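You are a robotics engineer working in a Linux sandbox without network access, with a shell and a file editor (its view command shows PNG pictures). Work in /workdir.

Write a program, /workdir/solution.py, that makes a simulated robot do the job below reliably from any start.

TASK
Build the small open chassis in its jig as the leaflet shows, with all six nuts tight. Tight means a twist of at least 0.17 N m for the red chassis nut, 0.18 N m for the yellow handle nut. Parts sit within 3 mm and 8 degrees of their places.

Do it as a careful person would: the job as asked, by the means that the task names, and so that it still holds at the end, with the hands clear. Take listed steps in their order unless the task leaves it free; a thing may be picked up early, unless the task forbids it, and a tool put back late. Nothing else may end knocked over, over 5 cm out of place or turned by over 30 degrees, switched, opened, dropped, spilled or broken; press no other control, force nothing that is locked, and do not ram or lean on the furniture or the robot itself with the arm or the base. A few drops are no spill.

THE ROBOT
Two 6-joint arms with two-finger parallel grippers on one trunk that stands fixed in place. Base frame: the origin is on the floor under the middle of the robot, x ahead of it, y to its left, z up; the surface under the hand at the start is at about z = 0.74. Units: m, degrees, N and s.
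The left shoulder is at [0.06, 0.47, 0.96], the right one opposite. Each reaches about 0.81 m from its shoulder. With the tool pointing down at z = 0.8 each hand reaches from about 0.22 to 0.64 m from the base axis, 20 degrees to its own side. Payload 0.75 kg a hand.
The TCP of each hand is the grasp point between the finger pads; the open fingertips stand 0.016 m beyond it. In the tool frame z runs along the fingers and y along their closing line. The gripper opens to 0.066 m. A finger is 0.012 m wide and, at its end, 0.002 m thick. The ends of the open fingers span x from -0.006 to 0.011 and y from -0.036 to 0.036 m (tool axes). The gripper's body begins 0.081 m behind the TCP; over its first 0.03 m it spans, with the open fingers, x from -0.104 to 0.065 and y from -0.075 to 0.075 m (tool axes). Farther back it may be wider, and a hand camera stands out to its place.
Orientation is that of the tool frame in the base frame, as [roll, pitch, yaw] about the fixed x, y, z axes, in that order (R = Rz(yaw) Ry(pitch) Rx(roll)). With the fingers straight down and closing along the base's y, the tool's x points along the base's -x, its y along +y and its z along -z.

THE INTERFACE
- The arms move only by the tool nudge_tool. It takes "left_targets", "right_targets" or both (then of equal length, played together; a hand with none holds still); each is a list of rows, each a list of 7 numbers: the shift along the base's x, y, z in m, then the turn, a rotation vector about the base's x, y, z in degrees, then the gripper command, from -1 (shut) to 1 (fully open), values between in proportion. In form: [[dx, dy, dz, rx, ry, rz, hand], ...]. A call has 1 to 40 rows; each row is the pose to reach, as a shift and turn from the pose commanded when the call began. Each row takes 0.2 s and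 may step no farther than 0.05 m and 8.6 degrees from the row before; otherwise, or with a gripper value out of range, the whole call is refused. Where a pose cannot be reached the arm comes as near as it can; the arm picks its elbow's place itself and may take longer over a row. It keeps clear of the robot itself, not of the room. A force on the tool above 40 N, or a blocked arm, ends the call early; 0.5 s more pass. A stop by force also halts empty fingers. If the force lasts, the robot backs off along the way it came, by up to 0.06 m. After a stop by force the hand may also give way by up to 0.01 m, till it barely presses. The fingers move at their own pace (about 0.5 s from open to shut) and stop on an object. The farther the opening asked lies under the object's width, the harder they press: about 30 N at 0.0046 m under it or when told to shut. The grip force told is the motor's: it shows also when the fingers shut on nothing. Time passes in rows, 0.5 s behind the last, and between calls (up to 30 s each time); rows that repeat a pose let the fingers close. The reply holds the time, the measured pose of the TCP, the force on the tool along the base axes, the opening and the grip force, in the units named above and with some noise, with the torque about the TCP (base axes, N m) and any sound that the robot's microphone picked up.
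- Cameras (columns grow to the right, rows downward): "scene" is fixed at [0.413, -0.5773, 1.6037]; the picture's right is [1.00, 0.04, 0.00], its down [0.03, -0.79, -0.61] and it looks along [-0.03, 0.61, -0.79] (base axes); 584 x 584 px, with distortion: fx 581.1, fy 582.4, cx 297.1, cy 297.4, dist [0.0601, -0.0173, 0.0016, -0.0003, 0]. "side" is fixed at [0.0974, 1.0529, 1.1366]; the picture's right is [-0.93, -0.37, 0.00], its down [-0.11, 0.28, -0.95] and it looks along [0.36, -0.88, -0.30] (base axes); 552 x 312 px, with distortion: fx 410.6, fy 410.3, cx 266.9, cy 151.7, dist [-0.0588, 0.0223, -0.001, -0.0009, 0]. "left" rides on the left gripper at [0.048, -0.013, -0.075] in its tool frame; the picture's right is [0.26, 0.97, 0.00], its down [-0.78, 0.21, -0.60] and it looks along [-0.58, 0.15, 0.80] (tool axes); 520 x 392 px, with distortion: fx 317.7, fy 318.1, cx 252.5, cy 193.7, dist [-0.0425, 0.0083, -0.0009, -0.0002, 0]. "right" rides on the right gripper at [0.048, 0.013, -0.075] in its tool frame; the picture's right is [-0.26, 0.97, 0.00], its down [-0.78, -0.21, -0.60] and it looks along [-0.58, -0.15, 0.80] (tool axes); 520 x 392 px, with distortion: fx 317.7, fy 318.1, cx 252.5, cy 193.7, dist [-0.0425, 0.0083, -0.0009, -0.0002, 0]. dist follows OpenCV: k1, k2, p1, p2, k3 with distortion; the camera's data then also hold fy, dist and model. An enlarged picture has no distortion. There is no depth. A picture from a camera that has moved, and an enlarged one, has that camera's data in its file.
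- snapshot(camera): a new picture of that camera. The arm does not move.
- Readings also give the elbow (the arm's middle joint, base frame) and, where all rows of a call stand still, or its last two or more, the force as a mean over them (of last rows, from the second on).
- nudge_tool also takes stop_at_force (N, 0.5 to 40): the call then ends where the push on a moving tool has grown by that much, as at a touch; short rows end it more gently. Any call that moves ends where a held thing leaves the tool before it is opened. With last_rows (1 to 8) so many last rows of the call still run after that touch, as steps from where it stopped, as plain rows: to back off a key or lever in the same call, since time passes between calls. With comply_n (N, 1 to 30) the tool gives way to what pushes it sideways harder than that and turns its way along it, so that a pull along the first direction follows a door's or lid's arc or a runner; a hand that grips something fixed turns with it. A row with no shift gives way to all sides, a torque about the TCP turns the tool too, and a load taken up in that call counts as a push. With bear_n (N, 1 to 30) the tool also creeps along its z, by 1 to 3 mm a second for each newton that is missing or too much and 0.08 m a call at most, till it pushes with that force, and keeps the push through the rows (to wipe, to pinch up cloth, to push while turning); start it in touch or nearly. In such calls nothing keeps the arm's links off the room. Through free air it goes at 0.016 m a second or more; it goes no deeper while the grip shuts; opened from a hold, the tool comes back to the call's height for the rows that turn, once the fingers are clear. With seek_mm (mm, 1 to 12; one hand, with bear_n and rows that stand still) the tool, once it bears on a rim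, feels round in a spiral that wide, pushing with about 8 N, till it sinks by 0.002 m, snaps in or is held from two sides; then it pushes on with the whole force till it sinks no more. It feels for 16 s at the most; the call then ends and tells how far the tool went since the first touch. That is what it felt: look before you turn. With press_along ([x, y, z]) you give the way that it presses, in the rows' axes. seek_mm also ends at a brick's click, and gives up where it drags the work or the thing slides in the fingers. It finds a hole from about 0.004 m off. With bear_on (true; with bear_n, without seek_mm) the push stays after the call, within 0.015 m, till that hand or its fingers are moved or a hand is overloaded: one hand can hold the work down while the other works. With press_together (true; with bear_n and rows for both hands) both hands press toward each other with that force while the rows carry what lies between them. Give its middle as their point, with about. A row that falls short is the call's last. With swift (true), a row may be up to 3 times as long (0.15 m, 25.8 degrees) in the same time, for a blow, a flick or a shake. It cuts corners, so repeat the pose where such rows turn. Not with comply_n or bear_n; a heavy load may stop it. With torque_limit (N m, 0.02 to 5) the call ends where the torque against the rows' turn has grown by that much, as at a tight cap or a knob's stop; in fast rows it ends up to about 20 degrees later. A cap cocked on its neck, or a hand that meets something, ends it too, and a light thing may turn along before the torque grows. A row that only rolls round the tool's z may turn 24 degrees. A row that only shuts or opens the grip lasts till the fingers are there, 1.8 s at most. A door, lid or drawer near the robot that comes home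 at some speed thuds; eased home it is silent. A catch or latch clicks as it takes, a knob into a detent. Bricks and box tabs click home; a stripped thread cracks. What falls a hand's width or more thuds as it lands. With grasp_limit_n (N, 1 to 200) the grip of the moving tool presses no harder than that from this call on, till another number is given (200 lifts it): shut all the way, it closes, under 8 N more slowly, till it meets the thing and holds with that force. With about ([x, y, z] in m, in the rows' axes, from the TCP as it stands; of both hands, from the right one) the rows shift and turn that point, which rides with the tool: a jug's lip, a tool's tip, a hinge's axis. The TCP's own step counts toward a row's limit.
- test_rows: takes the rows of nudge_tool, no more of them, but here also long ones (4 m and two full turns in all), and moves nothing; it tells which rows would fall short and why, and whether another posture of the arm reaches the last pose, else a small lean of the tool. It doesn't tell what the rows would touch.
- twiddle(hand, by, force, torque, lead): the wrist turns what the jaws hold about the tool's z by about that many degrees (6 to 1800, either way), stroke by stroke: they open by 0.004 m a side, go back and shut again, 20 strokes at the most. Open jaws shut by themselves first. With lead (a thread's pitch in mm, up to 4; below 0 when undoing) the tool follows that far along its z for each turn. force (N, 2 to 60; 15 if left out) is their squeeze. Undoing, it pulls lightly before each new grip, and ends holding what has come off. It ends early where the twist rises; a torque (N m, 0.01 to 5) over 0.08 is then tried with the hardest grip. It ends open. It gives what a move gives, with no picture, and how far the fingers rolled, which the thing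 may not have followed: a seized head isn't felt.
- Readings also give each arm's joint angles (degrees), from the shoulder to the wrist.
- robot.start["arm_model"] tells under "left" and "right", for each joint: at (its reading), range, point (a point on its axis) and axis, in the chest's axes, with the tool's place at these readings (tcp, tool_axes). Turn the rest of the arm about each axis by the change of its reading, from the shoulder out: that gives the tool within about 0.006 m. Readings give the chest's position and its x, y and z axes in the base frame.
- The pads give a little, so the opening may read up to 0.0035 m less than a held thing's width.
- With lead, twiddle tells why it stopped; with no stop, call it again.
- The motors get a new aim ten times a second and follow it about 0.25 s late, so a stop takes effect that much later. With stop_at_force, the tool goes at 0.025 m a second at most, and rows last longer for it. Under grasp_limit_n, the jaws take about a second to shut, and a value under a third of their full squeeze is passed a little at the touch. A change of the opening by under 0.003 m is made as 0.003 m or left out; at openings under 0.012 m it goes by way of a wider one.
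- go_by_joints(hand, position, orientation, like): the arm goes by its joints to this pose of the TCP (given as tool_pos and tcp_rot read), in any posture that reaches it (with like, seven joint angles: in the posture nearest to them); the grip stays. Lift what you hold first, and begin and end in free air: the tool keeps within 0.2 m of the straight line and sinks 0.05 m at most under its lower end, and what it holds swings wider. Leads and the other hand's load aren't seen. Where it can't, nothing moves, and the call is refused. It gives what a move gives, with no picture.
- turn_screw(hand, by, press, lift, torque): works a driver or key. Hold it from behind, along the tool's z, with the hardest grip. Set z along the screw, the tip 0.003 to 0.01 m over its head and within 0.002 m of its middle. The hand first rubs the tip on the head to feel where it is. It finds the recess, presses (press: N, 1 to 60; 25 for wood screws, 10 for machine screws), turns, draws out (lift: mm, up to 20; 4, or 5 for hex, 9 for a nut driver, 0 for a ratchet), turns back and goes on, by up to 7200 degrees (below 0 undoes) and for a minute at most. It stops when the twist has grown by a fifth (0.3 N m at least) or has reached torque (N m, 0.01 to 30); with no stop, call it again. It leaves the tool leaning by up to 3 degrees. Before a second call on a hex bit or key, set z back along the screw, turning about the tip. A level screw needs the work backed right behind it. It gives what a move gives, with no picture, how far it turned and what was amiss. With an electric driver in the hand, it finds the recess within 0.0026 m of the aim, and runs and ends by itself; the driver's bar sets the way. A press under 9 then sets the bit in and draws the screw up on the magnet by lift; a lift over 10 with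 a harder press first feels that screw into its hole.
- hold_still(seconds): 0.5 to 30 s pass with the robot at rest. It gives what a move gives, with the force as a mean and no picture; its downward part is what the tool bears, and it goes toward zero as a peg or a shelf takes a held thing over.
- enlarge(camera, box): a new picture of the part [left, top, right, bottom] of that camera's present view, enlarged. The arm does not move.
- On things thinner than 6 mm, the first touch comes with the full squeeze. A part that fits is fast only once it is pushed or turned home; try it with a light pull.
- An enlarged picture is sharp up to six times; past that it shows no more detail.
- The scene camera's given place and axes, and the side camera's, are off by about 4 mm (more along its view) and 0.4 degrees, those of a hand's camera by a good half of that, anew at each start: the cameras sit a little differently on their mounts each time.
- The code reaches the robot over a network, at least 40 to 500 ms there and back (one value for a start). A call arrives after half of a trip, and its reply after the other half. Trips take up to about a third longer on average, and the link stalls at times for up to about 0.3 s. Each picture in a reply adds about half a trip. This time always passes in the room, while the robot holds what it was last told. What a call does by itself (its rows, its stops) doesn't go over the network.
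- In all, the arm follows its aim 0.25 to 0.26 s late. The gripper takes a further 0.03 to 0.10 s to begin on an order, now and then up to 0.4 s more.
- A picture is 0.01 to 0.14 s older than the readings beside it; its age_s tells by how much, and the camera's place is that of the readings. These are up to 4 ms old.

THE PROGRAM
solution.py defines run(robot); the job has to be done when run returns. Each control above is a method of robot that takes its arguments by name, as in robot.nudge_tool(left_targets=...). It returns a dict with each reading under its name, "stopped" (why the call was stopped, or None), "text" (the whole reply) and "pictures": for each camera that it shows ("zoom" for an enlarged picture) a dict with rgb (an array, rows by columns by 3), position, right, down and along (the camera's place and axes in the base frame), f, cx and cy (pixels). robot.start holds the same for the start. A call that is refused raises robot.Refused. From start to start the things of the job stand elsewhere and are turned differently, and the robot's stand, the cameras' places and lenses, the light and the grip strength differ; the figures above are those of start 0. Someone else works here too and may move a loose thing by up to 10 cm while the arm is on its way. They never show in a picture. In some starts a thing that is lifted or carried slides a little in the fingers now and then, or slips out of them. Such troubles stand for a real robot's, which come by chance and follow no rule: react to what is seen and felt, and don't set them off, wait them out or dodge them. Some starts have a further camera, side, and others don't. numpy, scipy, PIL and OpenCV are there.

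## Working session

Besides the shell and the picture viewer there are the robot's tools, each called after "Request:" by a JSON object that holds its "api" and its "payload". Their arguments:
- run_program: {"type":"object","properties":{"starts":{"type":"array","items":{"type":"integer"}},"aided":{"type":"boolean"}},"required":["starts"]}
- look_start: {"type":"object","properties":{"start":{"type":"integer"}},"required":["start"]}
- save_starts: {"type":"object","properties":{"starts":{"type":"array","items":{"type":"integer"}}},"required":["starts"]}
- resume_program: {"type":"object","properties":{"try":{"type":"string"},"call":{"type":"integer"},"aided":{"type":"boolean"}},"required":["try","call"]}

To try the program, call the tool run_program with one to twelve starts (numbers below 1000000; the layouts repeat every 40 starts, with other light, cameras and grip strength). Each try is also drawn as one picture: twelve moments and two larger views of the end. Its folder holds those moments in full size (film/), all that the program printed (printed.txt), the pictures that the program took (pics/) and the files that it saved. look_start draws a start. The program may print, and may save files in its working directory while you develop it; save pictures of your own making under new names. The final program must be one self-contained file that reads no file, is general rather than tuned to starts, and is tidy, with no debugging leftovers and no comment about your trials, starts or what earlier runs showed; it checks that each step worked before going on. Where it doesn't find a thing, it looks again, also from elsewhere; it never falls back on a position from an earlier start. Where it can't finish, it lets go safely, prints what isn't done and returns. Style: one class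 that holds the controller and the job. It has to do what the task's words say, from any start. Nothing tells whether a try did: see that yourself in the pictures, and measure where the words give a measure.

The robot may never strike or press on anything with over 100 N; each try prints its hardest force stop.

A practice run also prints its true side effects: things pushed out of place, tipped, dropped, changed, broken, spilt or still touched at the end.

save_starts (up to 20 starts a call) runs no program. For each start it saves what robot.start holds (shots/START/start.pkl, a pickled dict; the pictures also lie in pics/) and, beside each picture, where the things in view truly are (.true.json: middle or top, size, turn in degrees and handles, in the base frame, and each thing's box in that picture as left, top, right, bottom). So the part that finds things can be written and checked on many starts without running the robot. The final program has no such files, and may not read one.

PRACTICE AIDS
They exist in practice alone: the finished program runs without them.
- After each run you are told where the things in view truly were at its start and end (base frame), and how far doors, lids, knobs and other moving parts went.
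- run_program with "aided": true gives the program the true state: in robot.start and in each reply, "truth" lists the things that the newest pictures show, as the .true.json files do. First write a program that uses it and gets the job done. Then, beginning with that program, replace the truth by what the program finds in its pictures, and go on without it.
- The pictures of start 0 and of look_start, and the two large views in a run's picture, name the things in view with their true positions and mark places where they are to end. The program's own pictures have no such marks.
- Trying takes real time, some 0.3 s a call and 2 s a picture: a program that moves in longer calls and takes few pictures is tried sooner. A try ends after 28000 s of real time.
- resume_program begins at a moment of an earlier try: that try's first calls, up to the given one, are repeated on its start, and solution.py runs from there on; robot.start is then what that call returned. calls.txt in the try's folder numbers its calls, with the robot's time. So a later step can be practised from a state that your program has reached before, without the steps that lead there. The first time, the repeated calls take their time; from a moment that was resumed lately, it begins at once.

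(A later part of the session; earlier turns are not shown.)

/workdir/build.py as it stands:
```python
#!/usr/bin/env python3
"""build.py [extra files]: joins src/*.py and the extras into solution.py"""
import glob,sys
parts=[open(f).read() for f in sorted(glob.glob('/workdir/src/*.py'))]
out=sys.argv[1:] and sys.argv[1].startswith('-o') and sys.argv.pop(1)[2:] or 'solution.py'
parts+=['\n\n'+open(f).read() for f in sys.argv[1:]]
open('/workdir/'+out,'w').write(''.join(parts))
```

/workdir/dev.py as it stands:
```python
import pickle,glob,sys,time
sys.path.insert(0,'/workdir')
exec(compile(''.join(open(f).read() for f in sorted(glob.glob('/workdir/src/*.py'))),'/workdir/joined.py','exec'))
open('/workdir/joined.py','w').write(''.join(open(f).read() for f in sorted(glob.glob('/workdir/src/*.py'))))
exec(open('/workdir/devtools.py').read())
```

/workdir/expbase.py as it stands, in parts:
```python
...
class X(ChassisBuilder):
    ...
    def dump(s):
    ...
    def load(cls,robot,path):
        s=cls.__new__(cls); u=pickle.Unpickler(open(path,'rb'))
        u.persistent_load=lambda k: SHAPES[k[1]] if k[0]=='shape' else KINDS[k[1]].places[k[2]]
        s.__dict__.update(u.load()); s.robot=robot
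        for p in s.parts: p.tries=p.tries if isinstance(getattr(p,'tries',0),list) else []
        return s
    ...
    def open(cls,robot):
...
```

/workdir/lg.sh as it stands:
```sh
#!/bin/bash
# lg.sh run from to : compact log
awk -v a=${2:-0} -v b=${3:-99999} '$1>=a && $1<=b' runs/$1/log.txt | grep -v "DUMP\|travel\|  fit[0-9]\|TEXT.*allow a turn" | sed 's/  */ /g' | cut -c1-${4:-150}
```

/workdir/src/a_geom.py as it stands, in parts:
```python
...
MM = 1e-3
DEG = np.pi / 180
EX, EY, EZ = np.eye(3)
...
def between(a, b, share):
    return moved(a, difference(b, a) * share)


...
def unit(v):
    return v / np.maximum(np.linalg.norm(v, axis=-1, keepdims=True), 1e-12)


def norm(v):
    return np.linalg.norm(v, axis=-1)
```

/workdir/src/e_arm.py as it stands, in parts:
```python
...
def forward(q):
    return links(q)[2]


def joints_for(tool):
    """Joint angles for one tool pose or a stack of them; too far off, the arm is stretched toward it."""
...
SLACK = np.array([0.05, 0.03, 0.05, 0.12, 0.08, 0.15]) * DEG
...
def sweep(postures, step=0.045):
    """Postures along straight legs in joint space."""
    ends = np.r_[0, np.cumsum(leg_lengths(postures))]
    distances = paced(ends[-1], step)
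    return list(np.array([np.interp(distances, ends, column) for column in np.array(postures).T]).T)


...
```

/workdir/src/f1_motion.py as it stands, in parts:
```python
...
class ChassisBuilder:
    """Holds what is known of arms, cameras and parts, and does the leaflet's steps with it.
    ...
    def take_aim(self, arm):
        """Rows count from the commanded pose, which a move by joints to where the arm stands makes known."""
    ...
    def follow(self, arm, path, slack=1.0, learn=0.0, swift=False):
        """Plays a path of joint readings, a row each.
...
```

Request:
{"api": "resume_program", "payload": {"try": "027_start46", "call": 766}}

```text
start 46: the program ran to its end; ended at 2448 s after 784 calls; force stops 0; side effects: none; picture: runs/029_start46/film.png
truly, at the start (base frame, m): chassis foot middle [0.295, 0.07, 0.773], turned -55.0 degrees; chassis foot middle [0.34, 0.143, 0.773], turned -160.0 degrees; chassis foot middle [0.49, -0.149, 0.773], turned -115.0 degrees; chassis foot middle [0.539, -0.144, 0.773], turned -165.0 degrees; long black rail middle [0.462, 0.287, 0.755], turned -1.0 degrees; black cross rail middle [0.438, 0.398, 0.791], turned -2.0 degrees; silver upright middle [0.286, 0.211, 0.77], turned -16.0 degrees; blue board carrier middle [0.462, -0.072, 0.748], turned -8.0 degrees; long black rail middle [0.402, 0.332, 0.755], turned 5.0 degrees; black cross rail middle [0.393, 0.49, 0.791], turned -13.0 degrees; silver upright middle [0.308, 0.39, 0.77], turned -177.0 degrees; blue board carrier middle [0.445, -0.256, 0.748], turned -178.0 degrees; orange carrying handle middle [0.34, 0.003, 0.758], turned 89.0 degrees; red chassis nut middle [0.438, -0.156, 0.747], turned -124.0 degrees; red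 chassis nut middle [0.33, -0.207, 0.747], turned 163.0 degrees; red chassis nut middle [0.642, -0.228, 0.747], turned 95.0 degrees
truly, at the end (base frame, m): chassis foot middle [0.54, 0.01, 0.781], turned 0.0 degrees; chassis foot middle [0.42, 0.01, 0.782], turned 180.0 degrees; chassis foot middle [0.42, 0.19, 0.781], turned 0.0 degrees; chassis foot middle [0.54, 0.19, 0.781], turned -91.0 degrees; long black rail middle [0.539, 0.099, 0.778], turned -90.0 degrees; black cross rail middle [0.479, 0.01, 0.834], turned 0.0 degrees; silver upright middle [0.286, 0.211, 0.77], turned -16.0 degrees; blue board carrier middle [0.462, -0.072, 0.748], turned -8.0 degrees; long black rail middle [0.42, 0.1, 0.778], turned -90.0 degrees; black cross rail middle [0.48, 0.19, 0.834], turned -1.0 degrees; silver upright middle [0.308, 0.39, 0.77], turned -177.0 degrees; blue board carrier middle [0.445, -0.256, 0.748], turned -178.0 degrees; orange carrying handle middle [0.34, 0.003, 0.758], turned 89.0 degrees; red chassis nut middle [0.54, 0.19, 0.81], turned -89.0 degrees; red chassis nut middle [0.42, 0.01, 0.81], turned 158.0 degrees; red chassis nut middle [0.57, -0.176, 0.747], turned 91.0 degrees
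1379 2120s the fingers have slipped off the red nut
1550 2448s the hand's camera does not see the red nut
stopped early
end 1550 2448.0 11 3
```

```bash
cd /workdir; ./lg.sh 029_start46 0 3000 620 | grep -v "^[ 0-9]*s [a-z]*\[" | awk '/STROKES/{p=1} p; /TIGHT/{p=0}' | sed 's/ F \[.*//' | head -90
```

```text
 767 1005s STROKES left lean 40 -54 45
 775 1030s measured red [-0.3 0.0 6.3 0.2 -0.1 0.3]
 780 1042s felt 31.0/15
 783 1042s measured red [-0.3 0.3 6.1 0.4 -0.3 -0.0]
 847 1176s felt 23.3/18(2-0.2) o-1 23.3/18(1+0.4) o-1 23.1/17(1+0.2) o-1 22.7/21(1+0.0) o-1 21.8/-16(2-0.0) o-2 21.8/20(2-0.2) o-2 21.8/14(1+0.4) o-1 21.8/22(1+0.5) o-1 21.8/21(1+0.1) o1 21.8/4(2+0.4) o-0 21.8/13(3+0.4) o-6 21.8/22(2+0.4) o-1 21.8/18(2+0.4) o-1 21.8/16(1+0.2) o-0 21.8/18(2-0.1) o1 21.8/21(1+0.5) o1
 850 1176s measured red [0.1 0.1 4.1 0.4 -0.4 -0.5]
 914 1309s felt 21.8/17(3+0.2) o-0 21.8/9(2+0.4) o0 21.8/19(3+0.3) o0 21.8/20(1+0.5) o0 21.8/-7(1+0.3) o-0 21.8/23(1+0.4) o1 21.8/19(2+0.2) o-2 21.8/19(2+0.4) o-0 21.8/15(2+0.6) o-0 21.8/20(1+0.3) o-4 21.8/20(3+0.6) o-1 21.8/9(2+0.4) o0 21.8/17(4+0.3) o-3 21.8/16(0+0.5) o-2 21.8/19(1+0.2) o0 21.8/17(1+0.4) o0
 917 1309s measured red [0.2 -0.1 2.2 0.2 -0.6 -0.3]
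 965 1409s felt 21.8/21(2+0.7) o-0 21.8/19(1+0.6) o-1 21.8/17(1+0.8) o-1 21.8/17(2+0.4) o-2 21.8/18(1+0.4) o0 21.8/21(2+0.0) o0 21.8/19(1+0.4) o0 21.8/22(1+0.5) o1 21.8/19(2+0.2) o-3 21.8/16(3+0.4) o-4 21.8/11(2+0.1) o-1 21.8/17(2+0.5) o-1
 968 1409s measured red [0.3 -0.2 0.7 0.2 -0.7 -0.1]
 975 1421s felt 30.8/2 30.8/6 30.8/10 30.8/15 30.8/-9 30.8/13
 984 1434s felt 21.3/6(1-0.3) 21.3/7(1+0.2) 21.3/5(1+0.0) 21.3/12(1+0.0) 21.3/11(1+0.1) 21.3/13(1+0.1) o-2
 993 1446s felt 21.3/5(2-0.4) 21.3/9(1+0.2) 21.3/10(1+0.1) 21.3/8(1+0.1) 21.3/13(2+0.1) 21.3/18(2+0.1) o-1
1002 1459s felt 21.3/8(1-0.5) 21.3/9(1+0.3) 21.3/11(1+0.1) 21.3/15(1-0.2) 21.3/13(1+0.1) 21.3/18(1-0.1) o0
1011 1472s felt 21.1/5(1+0.1) 21.1/6(1+0.2) 21.1/10(1+0.0) 21.1/7(1-0.0) 21.1/11(1-0.0) 21.1/13(1+0.4) o-0
1018 1481s felt 21.3/11(1+0.0) 21.3/12(1+0.1) 21.3/19(1+0.1) 21.3/27(2+0.2) 21.3/38(2-0.4) 21.3/46(1+0.4)
1018 1481s PULLED True
1020 1484s felt o-2
1023 1484s measured red [0.5 -0.3 0.1 0.4 -0.2 0.2]
1023 1484s TIGHT red [59.9 -90.7 62.7 0.4 -0.1 -14.8]
1070 1555s STROKES left lean 0 -254 315
1077 1583s measured red [-0.0 -0.7 6.3 0.1 -0.0 -0.7]
1082 1600s felt 31.2/1
1085 1600s measured red [1.2 -0.3 6.3 0.6 0.8 -0.6]
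1094 1628s felt 21.8/5(-1-3.8) o-3 21.8/1(0-3.3) o-2
1097 1628s measured red [-0.1 -0.2 4.4 0.2 0.1 0.3]
1109 1658s felt 21.8/0(2-3.8) o-3 21.8/1(1-4.5) o-2
1112 1658s measured red [-0.1 -0.1 2.7 0.3 -0.0 0.5]
1120 1685s felt 21.8/1(-2-0.4) o-3 21.8/4(-1-0.5) o-1
1123 1685s measured red [-0.1 -0.4 1.0 0.6 -0.2 1.4]
1130 1696s felt 30.8/3 30.8/3 30.8/2 30.8/3 30.8/6 30.8/-1
1170 1746s felt 21.1/6(2-0.2) 21.1/2(2-0.2) 21.1/0(2-0.1) 21.1/6(1+0.0) 21.1/3(1-0.1) 21.1/2(1+0.1) 21.1/2(1-0.1) 21.1/5(1-0.1) 21.1/7(1-0.0) 21.1/5(1-0.0) 21.1/7(1+0.0) 21.1/4(1-0.1) 21.1/6(1+0.0) 21.1/7(1+0.0) 21.1/4(1+0.0) 21.1/4(1-0.1) 21.1/8(1-0.1) 21.1/5(1+0.0) 21.1/8(1-0.1) 21.1/7(1+0.0) 21.1/2(1+0.0) 21.1/8(1+0.0) 21.1/7(1-0.0) 21.1/4(1-0.0) 21.1/3(1-0.1) 21.1/8(1-0.0) 21.1/5(1+0.0) 21.1/5(1-0.2) 21.1/6(0-0.2) 21.1/3(0+0.2) 21.1/6(0-0.3) 21.1/7(0+0.2) 21.1/8(0-0.1) 21.1/12(0-0.0) 21.1/17(0-0.1) 21.1/23(0-0.0) 21.1/27(0-0.1) 21.3/33(0-0.1) 21.3/43(-0-0.1)
1170 1746s PULLED True
1172 1749s felt o-5
1175 1749s measured red [-0.4 -1.3 0.4 1.6 0.0 1.0]
1175 1749s TIGHT red [-61.0 -90.9 63.0 1.6 0.5 -29.0]
1360 2073s STROKES left lean 0 -232 315
1364 2080s measured red [0.2 -0.2 6.1 0.2 -0.1 0.2]
1369 2098s felt 30.4/-2
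1372 2098s measured red [0.2 -0.2 6.1 0.3 0.1 -0.2]
1379 2120s SETBACK RuntimeError('the fingers have slipped off the red nut') < next_step:2192 next_step:2033 tighten:2175 tighten:1976 run_down:1934
1387 2131s SURVEY [540.9 200.0 802.6] missing {} 2s
1388 2134s STROKES left lean 10 -79 90
1390 2145s felt 23.1/12(-0-2.5) o-3 16.7/11(6-7.2)
1393 2145s measured red [-0.1 -0.2 4.5 0.2 -0.1 -0.7]
1398 2160s felt 29.9/6
1401 2160s measured red [-0.1 -0.2 4.6 0.3 -0.1 -0.7]
1433 2250s felt 23.1/9(1-0.4) o1 22.9/0(1-0.5) o-1 22.7/3(1-0.3) o-0 22.0/-2(1-0.8) o-1 21.8/7(2-0.7) o-0 21.8/7(1-0.2) o-0 21.8/12(1-0.2) o-1 21.8/8(2-0.6) o-5
1436 2250s measured red [-0.0 -0.3 2.6 0.3 -0.0 -0.9]
1458 2308s felt 21.8/4(-1-0.1) o1 21.8/8(1-0.3) o-1 21.8/10(2-0.4) o-0 21.8/7(1-0.3) o-1 21.8/9(1-0.5) o-1
1461 2308s measured red [-0.1 -0.1 1.3 0.2 0.0 -1.6]
1468 2320s felt 30.8/1 30.8/-1 30.8/2 30.8/14 30.8/4 30.8/12
1483 2341s felt 21.3/3(2-0.4) 21.3/10(1+0.0) 21.3/8(1+0.0) 21.3/11(1-0.2) 21.3/8(1+0.1) 21.3/8(1+0.1) 21.3/10(1+0.0) 21.3/8(1+0.0) 21.3/4(1+0.0) 21.3/11(1+0.1) 21.3/10(1+0.1) 21.3/11(1-0.0) o0
1498 2362s felt 21.1/9(2-0.4) 21.1/8(1+0.2) 21.1/4(1-0.1) 21.1/2(1+0.1) 21.1/10(1-0.2) 21.1/12(1+0.0) 21.1/7(1+0.2) 21.1/6(1-0.0) 21.1/8(1+0.1) 21.1/7(1+0.0) 21.1/6(1-0.2) 21.1/8(1-0.1) o0
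1513 2384s felt 21.3/6(2-0.7) 21.3/4(1+0.0) 21.3/4(1-0.0) 21.3/9(1+0.1) 21.3/10(1+0.0) 21.3/6(1-0.0) 21.3/11(1-0.0) 21.3/11(1+0.1) 21.3/3(1-0.0) 21.3/10(1-0.2) 21.3/10(1-0.0) 21.3/15(1+0.0) o1
1528 2405s felt 21.3/8(2-0.3) 21.3/15(2-0.0) 21.3/8(2-0.2) 21.3/6(1-0.1) 21.3/13(1+0.2) 21.3/13(2-0.0) 21.3/10(1-0.0) 21.3/11(1-0.1) 21.3/8(1-0.1) 21.3/9(1-0.1) 21.3/14(1+0.2) 21.3/13(1-0.1) o0
1534 2413s felt 21.3/9(3-0.3) 21.3/20(2-0.0) 21.3/33(2-0.2) 21.3/40(2-0.1) 21.3/43(2+0.0)
1534 2413s PULLED True
1536 2416s felt o-1
1539 2416s measured red [0.2 -0.4 0.3 0.1 -0.1 -1.2]
1539 2416s TIGHT red [60.8 89.3 62.8 0.1 -0.2 28.8]
```

```bash
cd /workdir; ./lg.sh 029_start46 1175 1360 200 | grep -v "^[ 0-9]*s [a-z]*\[" | sed 's/ F \[.*//' | head -60;  ./lg.sh 029_start46 1539 1560 200; cat > e14.py <<'EOF'
RAMPS=[[1],[1,1],[.5,1],[.4,.8,1],[.25,.5,.7,.85,1],[.25,.5,.7,.85,1,1],[.02,.4,.8,1],list(np.linspace(0.1,1,10))]
def run(robot):
    s=ChassisBuilder(robot); rng=np.random.default_rng(int(abs(robot.start['left_tool_pos'][0])*1e5)); out=[]
    hand='left' if rng.random()<0.5 else 'right'; arm=s.arms[hand]; s.take_aim(arm); sg=1 if hand=='left' else -1
    s.follow(arm,sweep([arm.q,np.array([sg*30,-20,110,0,80,0])*DEG]))
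    for q3 in (42,55,75):
        q0=np.array([sg*30,68-q3*0.62,q3,10,70,0])*DEG
        s.follow(arm,sweep([arm.q,q0]))
        home=forward(q0)
        for k in range(96):
            d=unit(rng.normal(size=3)-(forward(arm.q)-home)[:3,3]/0.008)*rng.choice([1.5,3,6])*MM
            t=forward(arm.q).copy(); t[:3,3]+=d; t[:3,:3]=between(t,home,0.3)[:3,:3]
            q=joints_for(t); b=arm.q.copy(); w=arm.way.copy(); r=k%len(RAMPS); a0=arm.aim
            s.follow(arm,[b+(q-b)*x for x in RAMPS[r]])
            out.append(dict(q3=q3,r=r,d=d,b=b,q=q,w=w,w1=arm.way.copy(),e=arm.q.copy(),a0=a0,a1=arm.aim,F=arm.force,T=arm.torque))
    pickle.dump(out,open('ramp.pkl','wb')); print(hand,len(out))
EOF
python3 build.py devtools.py e14.py
```

```text
1175 1749s measured red [-0.4 -1.3 0.4 1.6 0.0 1.0]
1175 1749s TIGHT red [-61.0 -90.9 63.0 1.6 0.5 -29.0]
1176 1751s PLAN red right cost 0.1 w 24.0 tip [0.0 0.0 6.0] lean 0 from [-43.1 -255.7 -0.0 -0.0 -0.0 -41.8] to [-190.9 -138.7 0.0 0.0 0.0 0.0] relay 2.4s
1190 1790s settle 3 q3 83 [2.3 1.4 6.2 0.5 -0.4 0.1]
1193 1795s picked gap 21.3 sq 32.7 tips in part [0.5 1.8 9.2]
1198 1801s measured red [0.6 0.4 14.0 0.4 0.2 -0.2]
1202 1806s DELIVERED red [-190.0 -138.7 0.0 -0.0 0.0 -13.5] False
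1203 1808s PLAN red left cost 0.1 w 24.0 tip [0.0 0.0 6.0] lean 0 from [-190.0 -138.7 0.0 -0.0 0.0 -13.5] to [60.6 89.6 62.6 0.0 0.0 0.0] 0.1s
1224 1851s settle 10 q3 55 [1.1 -2.1 5.5 -0.1 1.5 -0.8]
1227 1856s picked gap 22.4 sq 32.9 tips in part [0.5 -1.5 7.8]
1232 1861s measured red [0.5 -1.0 27.3 -0.5 -0.7 0.4]
1256 1887s settle 24 q3 48 [2.5 -2.3 8.0 1.3 2.1 0.6]
1259 1887s measured red [3.6 -2.4 20.9 1.7 3.3 0.6]
1281 1911s settle 22 q3 54 [2.0 -1.3 6.1 0.8 1.6 0.5]
1284 1911s measured red [3.2 -1.6 18.9 1.0 2.8 0.2]
1302 1931s settle 18 q3 57 [1.0 -0.7 6.8 0.3 1.4 0.2]
1305 1931s measured red [2.3 -0.6 19.4 0.5 1.7 -0.1]
1308 1935s settle 3 q3 61 [1.1 -1.0 5.4 -0.3 -0.2 -0.2]
1311 1935s measured red [2.1 -0.5 17.7 -0.4 0.1 -0.4]
1315 1938s measured red [2.9 -1.3 16.2 -0.3 0.4 -0.5]
1319 1940s measured red [5.4 -2.9 25.7 -0.5 0.2 -0.7]
1321 1944s settle 2 q3 58 [1.1 -0.7 5.8 0.2 1.2 -0.7]
1324 1944s measured red [2.4 -1.8 18.8 0.2 1.1 -0.8]
1326 1947s settle 2 q3 58 [1.3 -1.0 6.4 0.0 1.0 -0.8]
1330 1949s measured red [1.6 -1.5 10.1 1.3 3.2 -0.5]
1334 1952s measured red [0.9 -0.2 9.8 1.6 3.7 -0.4]
1342 1991s measured red [0.1 -1.7 9.2 1.9 3.4 -0.2]
1354 2067s measured red [-0.3 0.6 5.9 1.5 1.1 -2.2]
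1359 2071s measured red [-1.4 1.7 6.1 0.1 -0.2 0.6]
1359 2071s DELIVERED red [60.8 89.5 68.6 -0.0 -0.0 30.6] True
1360 2073s STROKES left lean 0 -232 315
1539 2416s measured red [0.2 -0.4 0.3 0.1 -0.1 -1.2] F [5.1 -2.7 -5.0] gap 31.5
1539 2416s TIGHT red [60.8 89.3 62.8 0.1 -0.2 28.8]
1540 2418s PLAN red right cost 0.6 w 24.0 tip [0.0 0.0 7.3] lean 15 from [160.7 -329.4 -0.0 -0.0 -0.0 -42.9] to [-190.0 1.2 0.0 0.0 0.0 0.0] relay 1.8s
1550 2448s SETBACK RuntimeError("the hand's camera does not see the red nut") < next_step:2192 next_step:2039 pick:2153 pick:1761 locate:1706
1550 2448s END cpu 74
```

Request:
{"api": "run_program", "payload": {"starts": [0,1,2,3,4,5]}}

```text
start 0: the program ran to its end; ended at 489 s after 293 calls; force stops 0; side effects: none; picture: runs/030_start0/film.png
truly, at the start (base frame, m): chassis foot middle [0.298, 0.329, 0.773], turned -86.0 degrees; chassis foot middle [0.303, 0.027, 0.773], turned 134.0 degrees; chassis foot middle [0.352, 0.258, 0.773], turned -58.0 degrees; chassis foot middle [0.533, -0.024, 0.773], turned -162.0 degrees; long black rail middle [0.429, 0.329, 0.755], turned 1.0 degrees; black cross rail middle [0.496, 0.438, 0.791], turned 13.0 degrees; silver upright middle [0.319, 0.455, 0.77], turned -45.0 degrees; blue board carrier middle [0.495, -0.078, 0.748], turned 0.0 degrees; long black rail middle [0.461, 0.377, 0.755], turned 2.0 degrees; black cross rail middle [0.55, 0.542, 0.791], turned -21.0 degrees; silver upright middle [0.625, 0.405, 0.77], turned 64.0 degrees; blue board carrier middle [0.561, -0.189, 0.748], turned -16.0 degrees; orange carrying handle middle [0.379, -0.033, 0.758], turned 5.0 degrees; red chassis nut middle [0.315, -0.109, 0.747], turned -87.0 degrees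; red chassis nut middle [0.641, -0.127, 0.747], turned 156.0 degrees; red chassis nut middle [0.386, -0.107, 0.747], turned 89.0 degrees
truly, at the end (base frame, m): chassis foot middle [0.298, 0.329, 0.773], turned -86.0 degrees; chassis foot middle [0.303, 0.027, 0.773], turned 134.0 degrees; chassis foot middle [0.352, 0.258, 0.773], turned -58.0 degrees; chassis foot middle [0.533, -0.024, 0.773], turned -162.0 degrees; long black rail middle [0.429, 0.329, 0.755], turned 1.0 degrees; black cross rail middle [0.496, 0.438, 0.791], turned 13.0 degrees; silver upright middle [0.319, 0.455, 0.77], turned -45.0 degrees; blue board carrier middle [0.495, -0.078, 0.748], turned 0.0 degrees; long black rail middle [0.461, 0.377, 0.755], turned 2.0 degrees; black cross rail middle [0.55, 0.542, 0.791], turned -21.0 degrees; silver upright middle [0.625, 0.405, 0.77], turned 64.0 degrees; blue board carrier middle [0.561, -0.189, 0.748], turned -16.0 degrees; orange carrying handle middle [0.379, -0.033, 0.758], turned 5.0 degrees; red chassis nut middle [0.315, -0.109, 0.747], turned -87.0 degrees; red chassis nut middle [0.641, -0.127, 0.747], turned 156.0 degrees; red chassis nut middle [0.386, -0.107, 0.747], turned 89.0 degrees
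left 288

start 1: the program ran to its end; ended at 456 s after 293 calls; force stops 0; side effects: none; picture: runs/030_start1/film.png
truly, at the start (base frame, m): chassis foot middle [0.307, 0.385, 0.773], turned -105.0 degrees; chassis foot middle [0.318, -0.036, 0.773], turned 148.0 degrees; chassis foot middle [0.315, 0.193, 0.773], turned 136.0 degrees; chassis foot middle [0.372, 0.023, 0.773], turned -156.0 degrees; long black rail middle [0.434, 0.33, 0.755], turned -171.0 degrees; black cross rail middle [0.49, 0.46, 0.791], turned -2.0 degrees; silver upright middle [0.566, 0.591, 0.77], turned 69.0 degrees; blue board carrier middle [0.491, -0.119, 0.748], turned -2.0 degrees; long black rail middle [0.457, 0.393, 0.755], turned -174.0 degrees; black cross rail middle [0.599, 0.526, 0.791], turned 8.0 degrees; silver upright middle [0.384, 0.469, 0.77], turned -13.0 degrees; blue board carrier middle [0.366, -0.147, 0.748], turned 97.0 degrees; orange carrying handle middle [0.461, -0.031, 0.758], turned 6.0 degrees; red chassis nut middle [0.477, -0.257, 0.747], turned 15.0 degrees; red chassis nut middle [0.302, -0.222, 0.747], turned -143.0 degrees; red chassis nut middle [0.318, -0.154, 0.747], turned 100.0 degrees
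truly, at the end (base frame, m): chassis foot middle [0.307, 0.385, 0.773], turned -105.0 degrees; chassis foot middle [0.318, -0.036, 0.773], turned 148.0 degrees; chassis foot middle [0.315, 0.193, 0.773], turned 136.0 degrees; chassis foot middle [0.372, 0.023, 0.773], turned -156.0 degrees; long black rail middle [0.434, 0.33, 0.755], turned -171.0 degrees; black cross rail middle [0.49, 0.46, 0.791], turned -2.0 degrees; silver upright middle [0.566, 0.591, 0.77], turned 69.0 degrees; blue board carrier middle [0.491, -0.119, 0.748], turned -2.0 degrees; long black rail middle [0.457, 0.393, 0.755], turned -174.0 degrees; black cross rail middle [0.599, 0.526, 0.791], turned 8.0 degrees; silver upright middle [0.384, 0.469, 0.77], turned -13.0 degrees; blue board carrier middle [0.366, -0.147, 0.748], turned 97.0 degrees; orange carrying handle middle [0.461, -0.031, 0.758], turned 6.0 degrees; red chassis nut middle [0.477, -0.257, 0.747], turned 15.0 degrees; red chassis nut middle [0.302, -0.222, 0.747], turned -143.0 degrees; red chassis nut middle [0.318, -0.154, 0.747], turned 100.0 degrees
left 288

start 2: the program ran to its end; ended at 427 s after 293 calls; force stops 0; side effects: none; picture: runs/030_start2/film.png
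truly, at the start (base frame, m): chassis foot middle [0.298, 0.116, 0.773], turned 171.0 degrees; chassis foot middle [0.306, 0.06, 0.773], turned -136.0 degrees; chassis foot middle [0.326, -0.166, 0.773], turned -121.0 degrees; chassis foot middle [0.417, -0.292, 0.773], turned 110.0 degrees; long black rail middle [0.435, 0.182, 0.755], turned 1.0 degrees; black cross rail middle [0.496, 0.301, 0.791], turned -4.0 degrees; silver upright middle [0.697, 0.244, 0.77], turned -151.0 degrees; blue board carrier middle [0.503, -0.221, 0.748], turned -7.0 degrees; long black rail middle [0.501, 0.237, 0.755], turned -8.0 degrees; black cross rail middle [0.523, 0.372, 0.791], turned -15.0 degrees; silver upright middle [0.408, 0.139, 0.77], turned -28.0 degrees; blue board carrier middle [0.537, -0.299, 0.748], turned 0.0 degrees; orange carrying handle middle [0.471, -0.154, 0.758], turned 1.0 degrees; red chassis nut middle [0.354, -0.284, 0.747], turned 84.0 degrees; red chassis nut middle [0.402, -0.401, 0.747], turned -35.0 degrees; red chassis nut middle [0.53, -0.341, 0.747], turned -8.0 degrees
truly, at the end (base frame, m): chassis foot middle [0.298, 0.116, 0.773], turned 171.0 degrees; chassis foot middle [0.306, 0.06, 0.773], turned -136.0 degrees; chassis foot middle [0.326, -0.166, 0.773], turned -121.0 degrees; chassis foot middle [0.417, -0.292, 0.773], turned 110.0 degrees; long black rail middle [0.435, 0.182, 0.755], turned 1.0 degrees; black cross rail middle [0.496, 0.301, 0.791], turned -4.0 degrees; silver upright middle [0.697, 0.244, 0.77], turned -151.0 degrees; blue board carrier middle [0.503, -0.221, 0.748], turned -7.0 degrees; long black rail middle [0.501, 0.237, 0.755], turned -8.0 degrees; black cross rail middle [0.523, 0.372, 0.791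], turned -15.0 degrees; silver upright middle [0.408, 0.139, 0.77], turned -28.0 degrees; blue board carrier middle [0.537, -0.299, 0.748], turned 0.0 degrees; orange carrying handle middle [0.471, -0.154, 0.758], turned 1.0 degrees; red chassis nut middle [0.354, -0.284, 0.747], turned 84.0 degrees; red chassis nut middle [0.402, -0.401, 0.747], turned -35.0 degrees; red chassis nut middle [0.53, -0.341, 0.747], turned -8.0 degrees
right 288

start 3: the program ran to its end; ended at 431 s after 293 calls; force stops 0; side effects: none; picture: runs/030_start3/film.png
truly, at the start (base frame, m): chassis foot middle [0.542, 0.23, 0.773], turned -30.0 degrees; chassis foot middle [0.294, 0.106, 0.773], turned -171.0 degrees; chassis foot middle [0.323, -0.266, 0.773], turned -175.0 degrees; chassis foot middle [0.332, 0.022, 0.773], turned -174.0 degrees; long black rail middle [0.378, 0.227, 0.755], turned -6.0 degrees; black cross rail middle [0.584, 0.341, 0.791], turned 2.0 degrees; silver upright middle [0.383, 0.453, 0.77], turned -106.0 degrees; blue board carrier middle [0.554, -0.301, 0.748], turned 6.0 degrees; long black rail middle [0.466, 0.289, 0.755], turned 7.0 degrees; black cross rail middle [0.524, 0.448, 0.791], turned -23.0 degrees; silver upright middle [0.349, 0.164, 0.77], turned 58.0 degrees; blue board carrier middle [0.563, -0.206, 0.748], turned 173.0 degrees; orange carrying handle middle [0.427, -0.111, 0.758], turned -23.0 degrees; red chassis nut middle [0.328, -0.22, 0.747], turned -48.0 degrees; red chassis nut middle [0.387, -0.251, 0.747], turned 48.0 degrees; red chassis nut middle [0.387, -0.321, 0.747], turned 19.0 degrees
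truly, at the end (base frame, m): chassis foot middle [0.542, 0.23, 0.773], turned -30.0 degrees; chassis foot middle [0.294, 0.106, 0.773], turned -171.0 degrees; chassis foot middle [0.323, -0.266, 0.773], turned -175.0 degrees; chassis foot middle [0.332, 0.022, 0.773], turned -174.0 degrees; long black rail middle [0.378, 0.227, 0.755], turned -6.0 degrees; black cross rail middle [0.584, 0.341, 0.791], turned 2.0 degrees; silver upright middle [0.383, 0.453, 0.77], turned -106.0 degrees; blue board carrier middle [0.554, -0.301, 0.748], turned 6.0 degrees; long black rail middle [0.466, 0.289, 0.755], turned 7.0 degrees; black cross rail middle [0.524, 0.448, 0.791], turned -23.0 degrees; silver upright middle [0.349, 0.164, 0.77], turned 58.0 degrees; blue board carrier middle [0.563, -0.206, 0.748], turned 173.0 degrees; orange carrying handle middle [0.427, -0.111, 0.758], turned -23.0 degrees; red chassis nut middle [0.328, -0.22, 0.747], turned -48.0 degrees; red chassis nut middle [0.387, -0.251, 0.747], turned 48.0 degrees; red chassis nut middle [0.387, -0.321, 0.747], turned 19.0 degrees
left 288

start 4: the program ran to its end; ended at 482 s after 293 calls; force stops 0; side effects: none; picture: runs/030_start4/film.png
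truly, at the start (base frame, m): chassis foot middle [0.283, -0.075, 0.773], turned -156.0 degrees; chassis foot middle [0.246, 0.155, 0.773], turned 85.0 degrees; chassis foot middle [0.291, 0.074, 0.773], turned -92.0 degrees; chassis foot middle [0.316, -0.305, 0.773], turned 10.0 degrees; long black rail middle [0.393, 0.153, 0.755], turned 2.0 degrees; black cross rail middle [0.472, 0.259, 0.791], turned -4.0 degrees; silver upright middle [0.351, 0.428, 0.77], turned -157.0 degrees; blue board carrier middle [0.445, -0.236, 0.748], turned -1.0 degrees; long black rail middle [0.413, 0.206, 0.755], turned 0.0 degrees; black cross rail middle [0.476, 0.346, 0.791], turned 15.0 degrees; silver upright middle [0.342, 0.319, 0.77], turned 49.0 degrees; blue board carrier middle [0.424, -0.307, 0.748], turned -21.0 degrees; orange carrying handle middle [0.416, -0.186, 0.758], turned -3.0 degrees; red chassis nut middle [0.648, -0.336, 0.747], turned -38.0 degrees; red chassis nut middle [0.271, -0.382, 0.747], turned 14.0 degrees; red chassis nut middle [0.265, -0.222, 0.747], turned -153.0 degrees
truly, at the end (base frame, m): chassis foot middle [0.283, -0.075, 0.773], turned -156.0 degrees; chassis foot middle [0.246, 0.155, 0.773], turned 85.0 degrees; chassis foot middle [0.291, 0.074, 0.773], turned -92.0 degrees; chassis foot middle [0.316, -0.305, 0.773], turned 10.0 degrees; long black rail middle [0.393, 0.153, 0.755], turned 2.0 degrees; black cross rail middle [0.472, 0.259, 0.791], turned -4.0 degrees; silver upright middle [0.351, 0.428, 0.77], turned -157.0 degrees; blue board carrier middle [0.445, -0.236, 0.748], turned -1.0 degrees; long black rail middle [0.413, 0.206, 0.755], turned 0.0 degrees; black cross rail middle [0.476, 0.346, 0.791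], turned 15.0 degrees; silver upright middle [0.342, 0.319, 0.77], turned 49.0 degrees; blue board carrier middle [0.424, -0.307, 0.748], turned -21.0 degrees; orange carrying handle middle [0.416, -0.186, 0.758], turned -3.0 degrees; red chassis nut middle [0.648, -0.336, 0.747], turned -38.0 degrees; red chassis nut middle [0.271, -0.382, 0.747], turned 14.0 degrees; red chassis nut middle [0.265, -0.222, 0.747], turned -153.0 degrees
left 288

start 5: the program ran to its end; ended at 463 s after 293 calls; force stops 0; side effects: none; picture: runs/030_start5/film.png
truly, at the start (base frame, m): chassis foot middle [0.339, 0.255, 0.773], turned -128.0 degrees; chassis foot middle [0.303, 0.367, 0.773], turned 149.0 degrees; chassis foot middle [0.388, -0.235, 0.773], turned -70.0 degrees; chassis foot middle [0.363, 0.152, 0.773], turned 52.0 degrees; long black rail middle [0.463, 0.323, 0.755], turned 0.0 degrees; black cross rail middle [0.45, 0.453, 0.791], turned -5.0 degrees; silver upright middle [0.293, 0.449, 0.77], turned -67.0 degrees; blue board carrier middle [0.482, -0.106, 0.748], turned -5.0 degrees; long black rail middle [0.505, 0.392, 0.755], turned 1.0 degrees; black cross rail middle [0.47, 0.501, 0.791], turned -1.0 degrees; silver upright middle [0.485, 0.582, 0.77], turned 55.0 degrees; blue board carrier middle [0.666, -0.202, 0.748], turned 86.0 degrees; orange carrying handle middle [0.402, -0.038, 0.758], turned -17.0 degrees; red chassis nut middle [0.368, -0.131, 0.747], turned -22.0 degrees; red chassis nut middle [0.31, -0.158, 0.747], turned -123.0 degrees; red chassis nut middle [0.502, -0.255, 0.747], turned -176.0 degrees
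truly, at the end (base frame, m): chassis foot middle [0.339, 0.255, 0.773], turned -128.0 degrees; chassis foot middle [0.303, 0.367, 0.773], turned 149.0 degrees; chassis foot middle [0.388, -0.235, 0.773], turned -70.0 degrees; chassis foot middle [0.363, 0.152, 0.773], turned 52.0 degrees; long black rail middle [0.463, 0.323, 0.755], turned 0.0 degrees; black cross rail middle [0.45, 0.453, 0.791], turned -5.0 degrees; silver upright middle [0.293, 0.449, 0.77], turned -67.0 degrees; blue board carrier middle [0.482, -0.106, 0.748], turned -5.0 degrees; long black rail middle [0.505, 0.392, 0.755], turned 1.0 degrees; black cross rail middle [0.47, 0.501, 0.791], turned -1.0 degrees; silver upright middle [0.485, 0.582, 0.77], turned 55.0 degrees; blue board carrier middle [0.666, -0.202, 0.748], turned 86.0 degrees; orange carrying handle middle [0.402, -0.038, 0.758], turned -17.0 degrees; red chassis nut middle [0.368, -0.131, 0.747], turned -22.0 degrees; red chassis nut middle [0.31, -0.158, 0.747], turned -123.0 degrees; red chassis nut middle [0.502, -0.255, 0.747], turned -176.0 degrees
left 288
```

```bash
cd /workdir; export OMP_NUM_THREADS=1; cat > n2.py <<'EOF'
from dev import *
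D=[]
for n in range(6):
    for r in pickle.load(open(f'runs/030_start{n}/ramp.pkl','rb')): r['n']=n; D.append(r)
A={k:np.array([r[k] for r in D]) for k in D[0]}
err=np.array([(forward(r['e'])-forward(r['q']))[:3,3] for r in D])*1e3
rad=np.array([unit(forward(r['q'])[:3,3]*[1,1,0]) for r in D]); tan=np.cross(EZ,rad)
E=np.c_[(err*rad).sum(1),(err*tan).sum(1),err[:,2]]; size=norm(A['d'])*1e3
je=(A['e']-A['q'])/DEG; st=(A['q']-A['b'])/DEG
if __name__=='__main__':
  for q3 in (42,55,75):
    print('q3',q3)
    for r in range(8):
        print(r,*[np.sqrt((E[(A['q3']==q3)&(A['r']==r)&(abs(size-z)<.1)]**2).mean(0)) for z in (1.5,3,6)])
  print('per start/joint: offset, band error, gain, reversal, resid')
  for j in range(6):
    for n in range(6):
        m=(A['n']==n)&(np.abs(st[:,j])>SLACK[j]/DEG)
        X=np.c_[np.ones(m.sum()),np.sign(st[m,j]),st[m,j],np.sign(st[m,j])*(A['w'][m,j]!=A['w1'][m,j])]
        c=np.linalg.lstsq(X,je[m,j],rcond=None)[0]; print('j',j+1,'start',n,m.sum(),c,'%.2f'%(je[m,j]-X@c).std())
EOF
python3 n2.py
```

```text
q3 42
0 [0.66 0.56 1.81] [0.64 0.84 1.88] [0.6  0.75 1.4 ]
1 [0.63 0.72 2.19] [0.85 0.84 2.7 ] [0.82 0.91 1.67]
2 [0.63 0.57 2.  ] [0.88 0.86 1.74] [0.8  0.72 1.45]
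3 [0.69 0.62 1.85] [0.63 0.8  1.03] [0.78 0.96 1.52]
4 [0.77 0.69 1.69] [0.84 0.88 1.07] [0.74 0.72 1.71]
5 [0.6  0.65 2.8 ] [0.67 0.88 1.69] [0.7  0.72 1.2 ]
6 [0.52 0.84 1.52] [0.89 0.7  1.7 ] [0.67 0.89 1.15]
7 [0.89 0.73 1.72] [0.6  0.75 2.71] [0.61 0.65 1.42]
q3 55
0 [0.78 0.51 1.01] [0.76 0.85 0.97] [0.72 0.92 1.13]
1 [0.77 0.4  2.44] [0.81 0.81 1.62] [0.71 1.05 1.23]
2 [0.68 0.87 1.32] [0.81 0.79 1.24] [0.81 0.78 1.39]
3 [0.7  0.72 0.97] [0.59 0.72 1.37] [0.65 0.67 1.47]
4 [0.69 0.46 1.52] [0.86 0.73 1.68] [0.82 1.05 1.59]
5 [0.72 0.71 1.59] [0.77 0.72 1.41] [0.78 0.75 2.27]
6 [0.74 0.54 1.33] [0.82 0.67 1.33] [0.76 0.83 1.65]
7 [0.69 0.63 1.75] [0.61 0.79 1.4 ] [0.64 0.75 1.16]
q3 75
0 [0.76 0.57 1.43] [0.92 0.76 1.51] [1.08 0.74 1.05]
1 [0.66 0.51 1.05] [0.87 0.74 1.33] [0.68 0.78 1.27]
2 [0.88 0.55 1.09] [0.67 0.8  1.27] [0.84 0.81 1.21]
3 [1.04 0.46 1.03] [1.05 0.69 0.96] [0.66 0.82 1.03]
4 [0.84 0.7  1.5 ] [0.8  0.7  1.21] [0.9  0.9  1.07]
5 [0.69 0.39 1.51] [0.85 0.67 1.03] [0.8  0.86 1.5 ]
6 [1.07 0.56 1.62] [1.06 0.72 1.25] [0.72 0.68 1.21]
7 [0.85 0.53 1.21] [0.94 0.67 1.01] [0.72 0.64 1.17]
per start/joint: offset, band error, gain, reversal, resid
j 1 start 0 223 [ 0.01 -0.01 -0.1   0.03] 0.07
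j 1 start 1 229 [ 0.05 -0.   -0.12 -0.01] 0.07
j 1 start 2 240 [-0.05  0.   -0.08  0.  ] 0.09
j 1 start 3 238 [-0.01 -0.04 -0.02 -0.  ] 0.07
j 1 start 4 242 [-0.01  0.   -0.04  0.01] 0.07
j 1 start 5 246 [ 0.03 -0.04 -0.13  0.01] 0.08
j 2 start 0 270 [ 0.07  0.09 -0.12 -0.06] 0.18
j 2 start 1 272 [ 0.    0.05 -0.07  0.01] 0.18
j 2 start 2 277 [ 0.16  0.1  -0.08 -0.09] 0.20
j 2 start 3 275 [ 0.1   0.01 -0.   -0.01] 0.16
j 2 start 4 275 [-0.1   0.02 -0.08 -0.03] 0.17
j 2 start 5 266 [ 0.06  0.09 -0.08 -0.08] 0.18
j 3 start 0 276 [-0.27  0.28 -0.11 -0.05] 0.37
j 3 start 1 268 [-0.14  0.2  -0.08 -0.02] 0.33
j 3 start 2 276 [-0.28  0.33 -0.05 -0.18] 0.39
j 3 start 3 279 [-0.33  0.11 -0.02  0.03] 0.34
j 3 start 4 273 [ 0.17  0.13 -0.09 -0.01] 0.34
j 3 start 5 279 [-0.29  0.23 -0.09 -0.07] 0.35
j 4 start 0 84 [ 0.01 -0.02  0.09 -0.04] 0.12
j 4 start 1 62 [ 0.01  0.01 -0.46  0.03] 0.09
j 4 start 2 81 [ 0.04  0.1  -0.69  0.02] 0.13
j 4 start 3 83 [ 0.05 -0.03  0.15 -0.02] 0.11
j 4 start 4 74 [ 0.02  0.12 -0.38 -0.03] 0.14
j 4 start 5 121 [-0.07 -0.02 -0.15 -0.01] 0.12
j 5 start 0 248 [ 0.2   0.12 -0.06  0.01] 0.28
j 5 start 1 241 [ 0.07  0.09 -0.04  0.01] 0.26
j 5 start 2 253 [ 0.13  0.16 -0.05 -0.12] 0.28
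j 5 start 3 256 [0.23 0.07 0.01 0.  ] 0.27
j 5 start 4 250 [-0.1   0.08 -0.06 -0.06] 0.26
j 5 start 5 255 [ 0.2   0.09 -0.08 -0.  ] 0.25
j 6 start 0 162 [ 0.06 -0.06 -0.08  0.04] 0.15
j 6 start 1 157 [ 0.05  0.05 -0.15 -0.01] 0.12
j 6 start 2 151 [-0.05  0.05 -0.15 -0.03] 0.16
j 6 start 3 164 [ 0.07  0.   -0.03  0.04] 0.16
j 6 start 4 156 [ 0.02 -0.   -0.03  0.01] 0.14
j 6 start 5 184 [ 0.13 -0.   -0.11  0.04] 0.14
```

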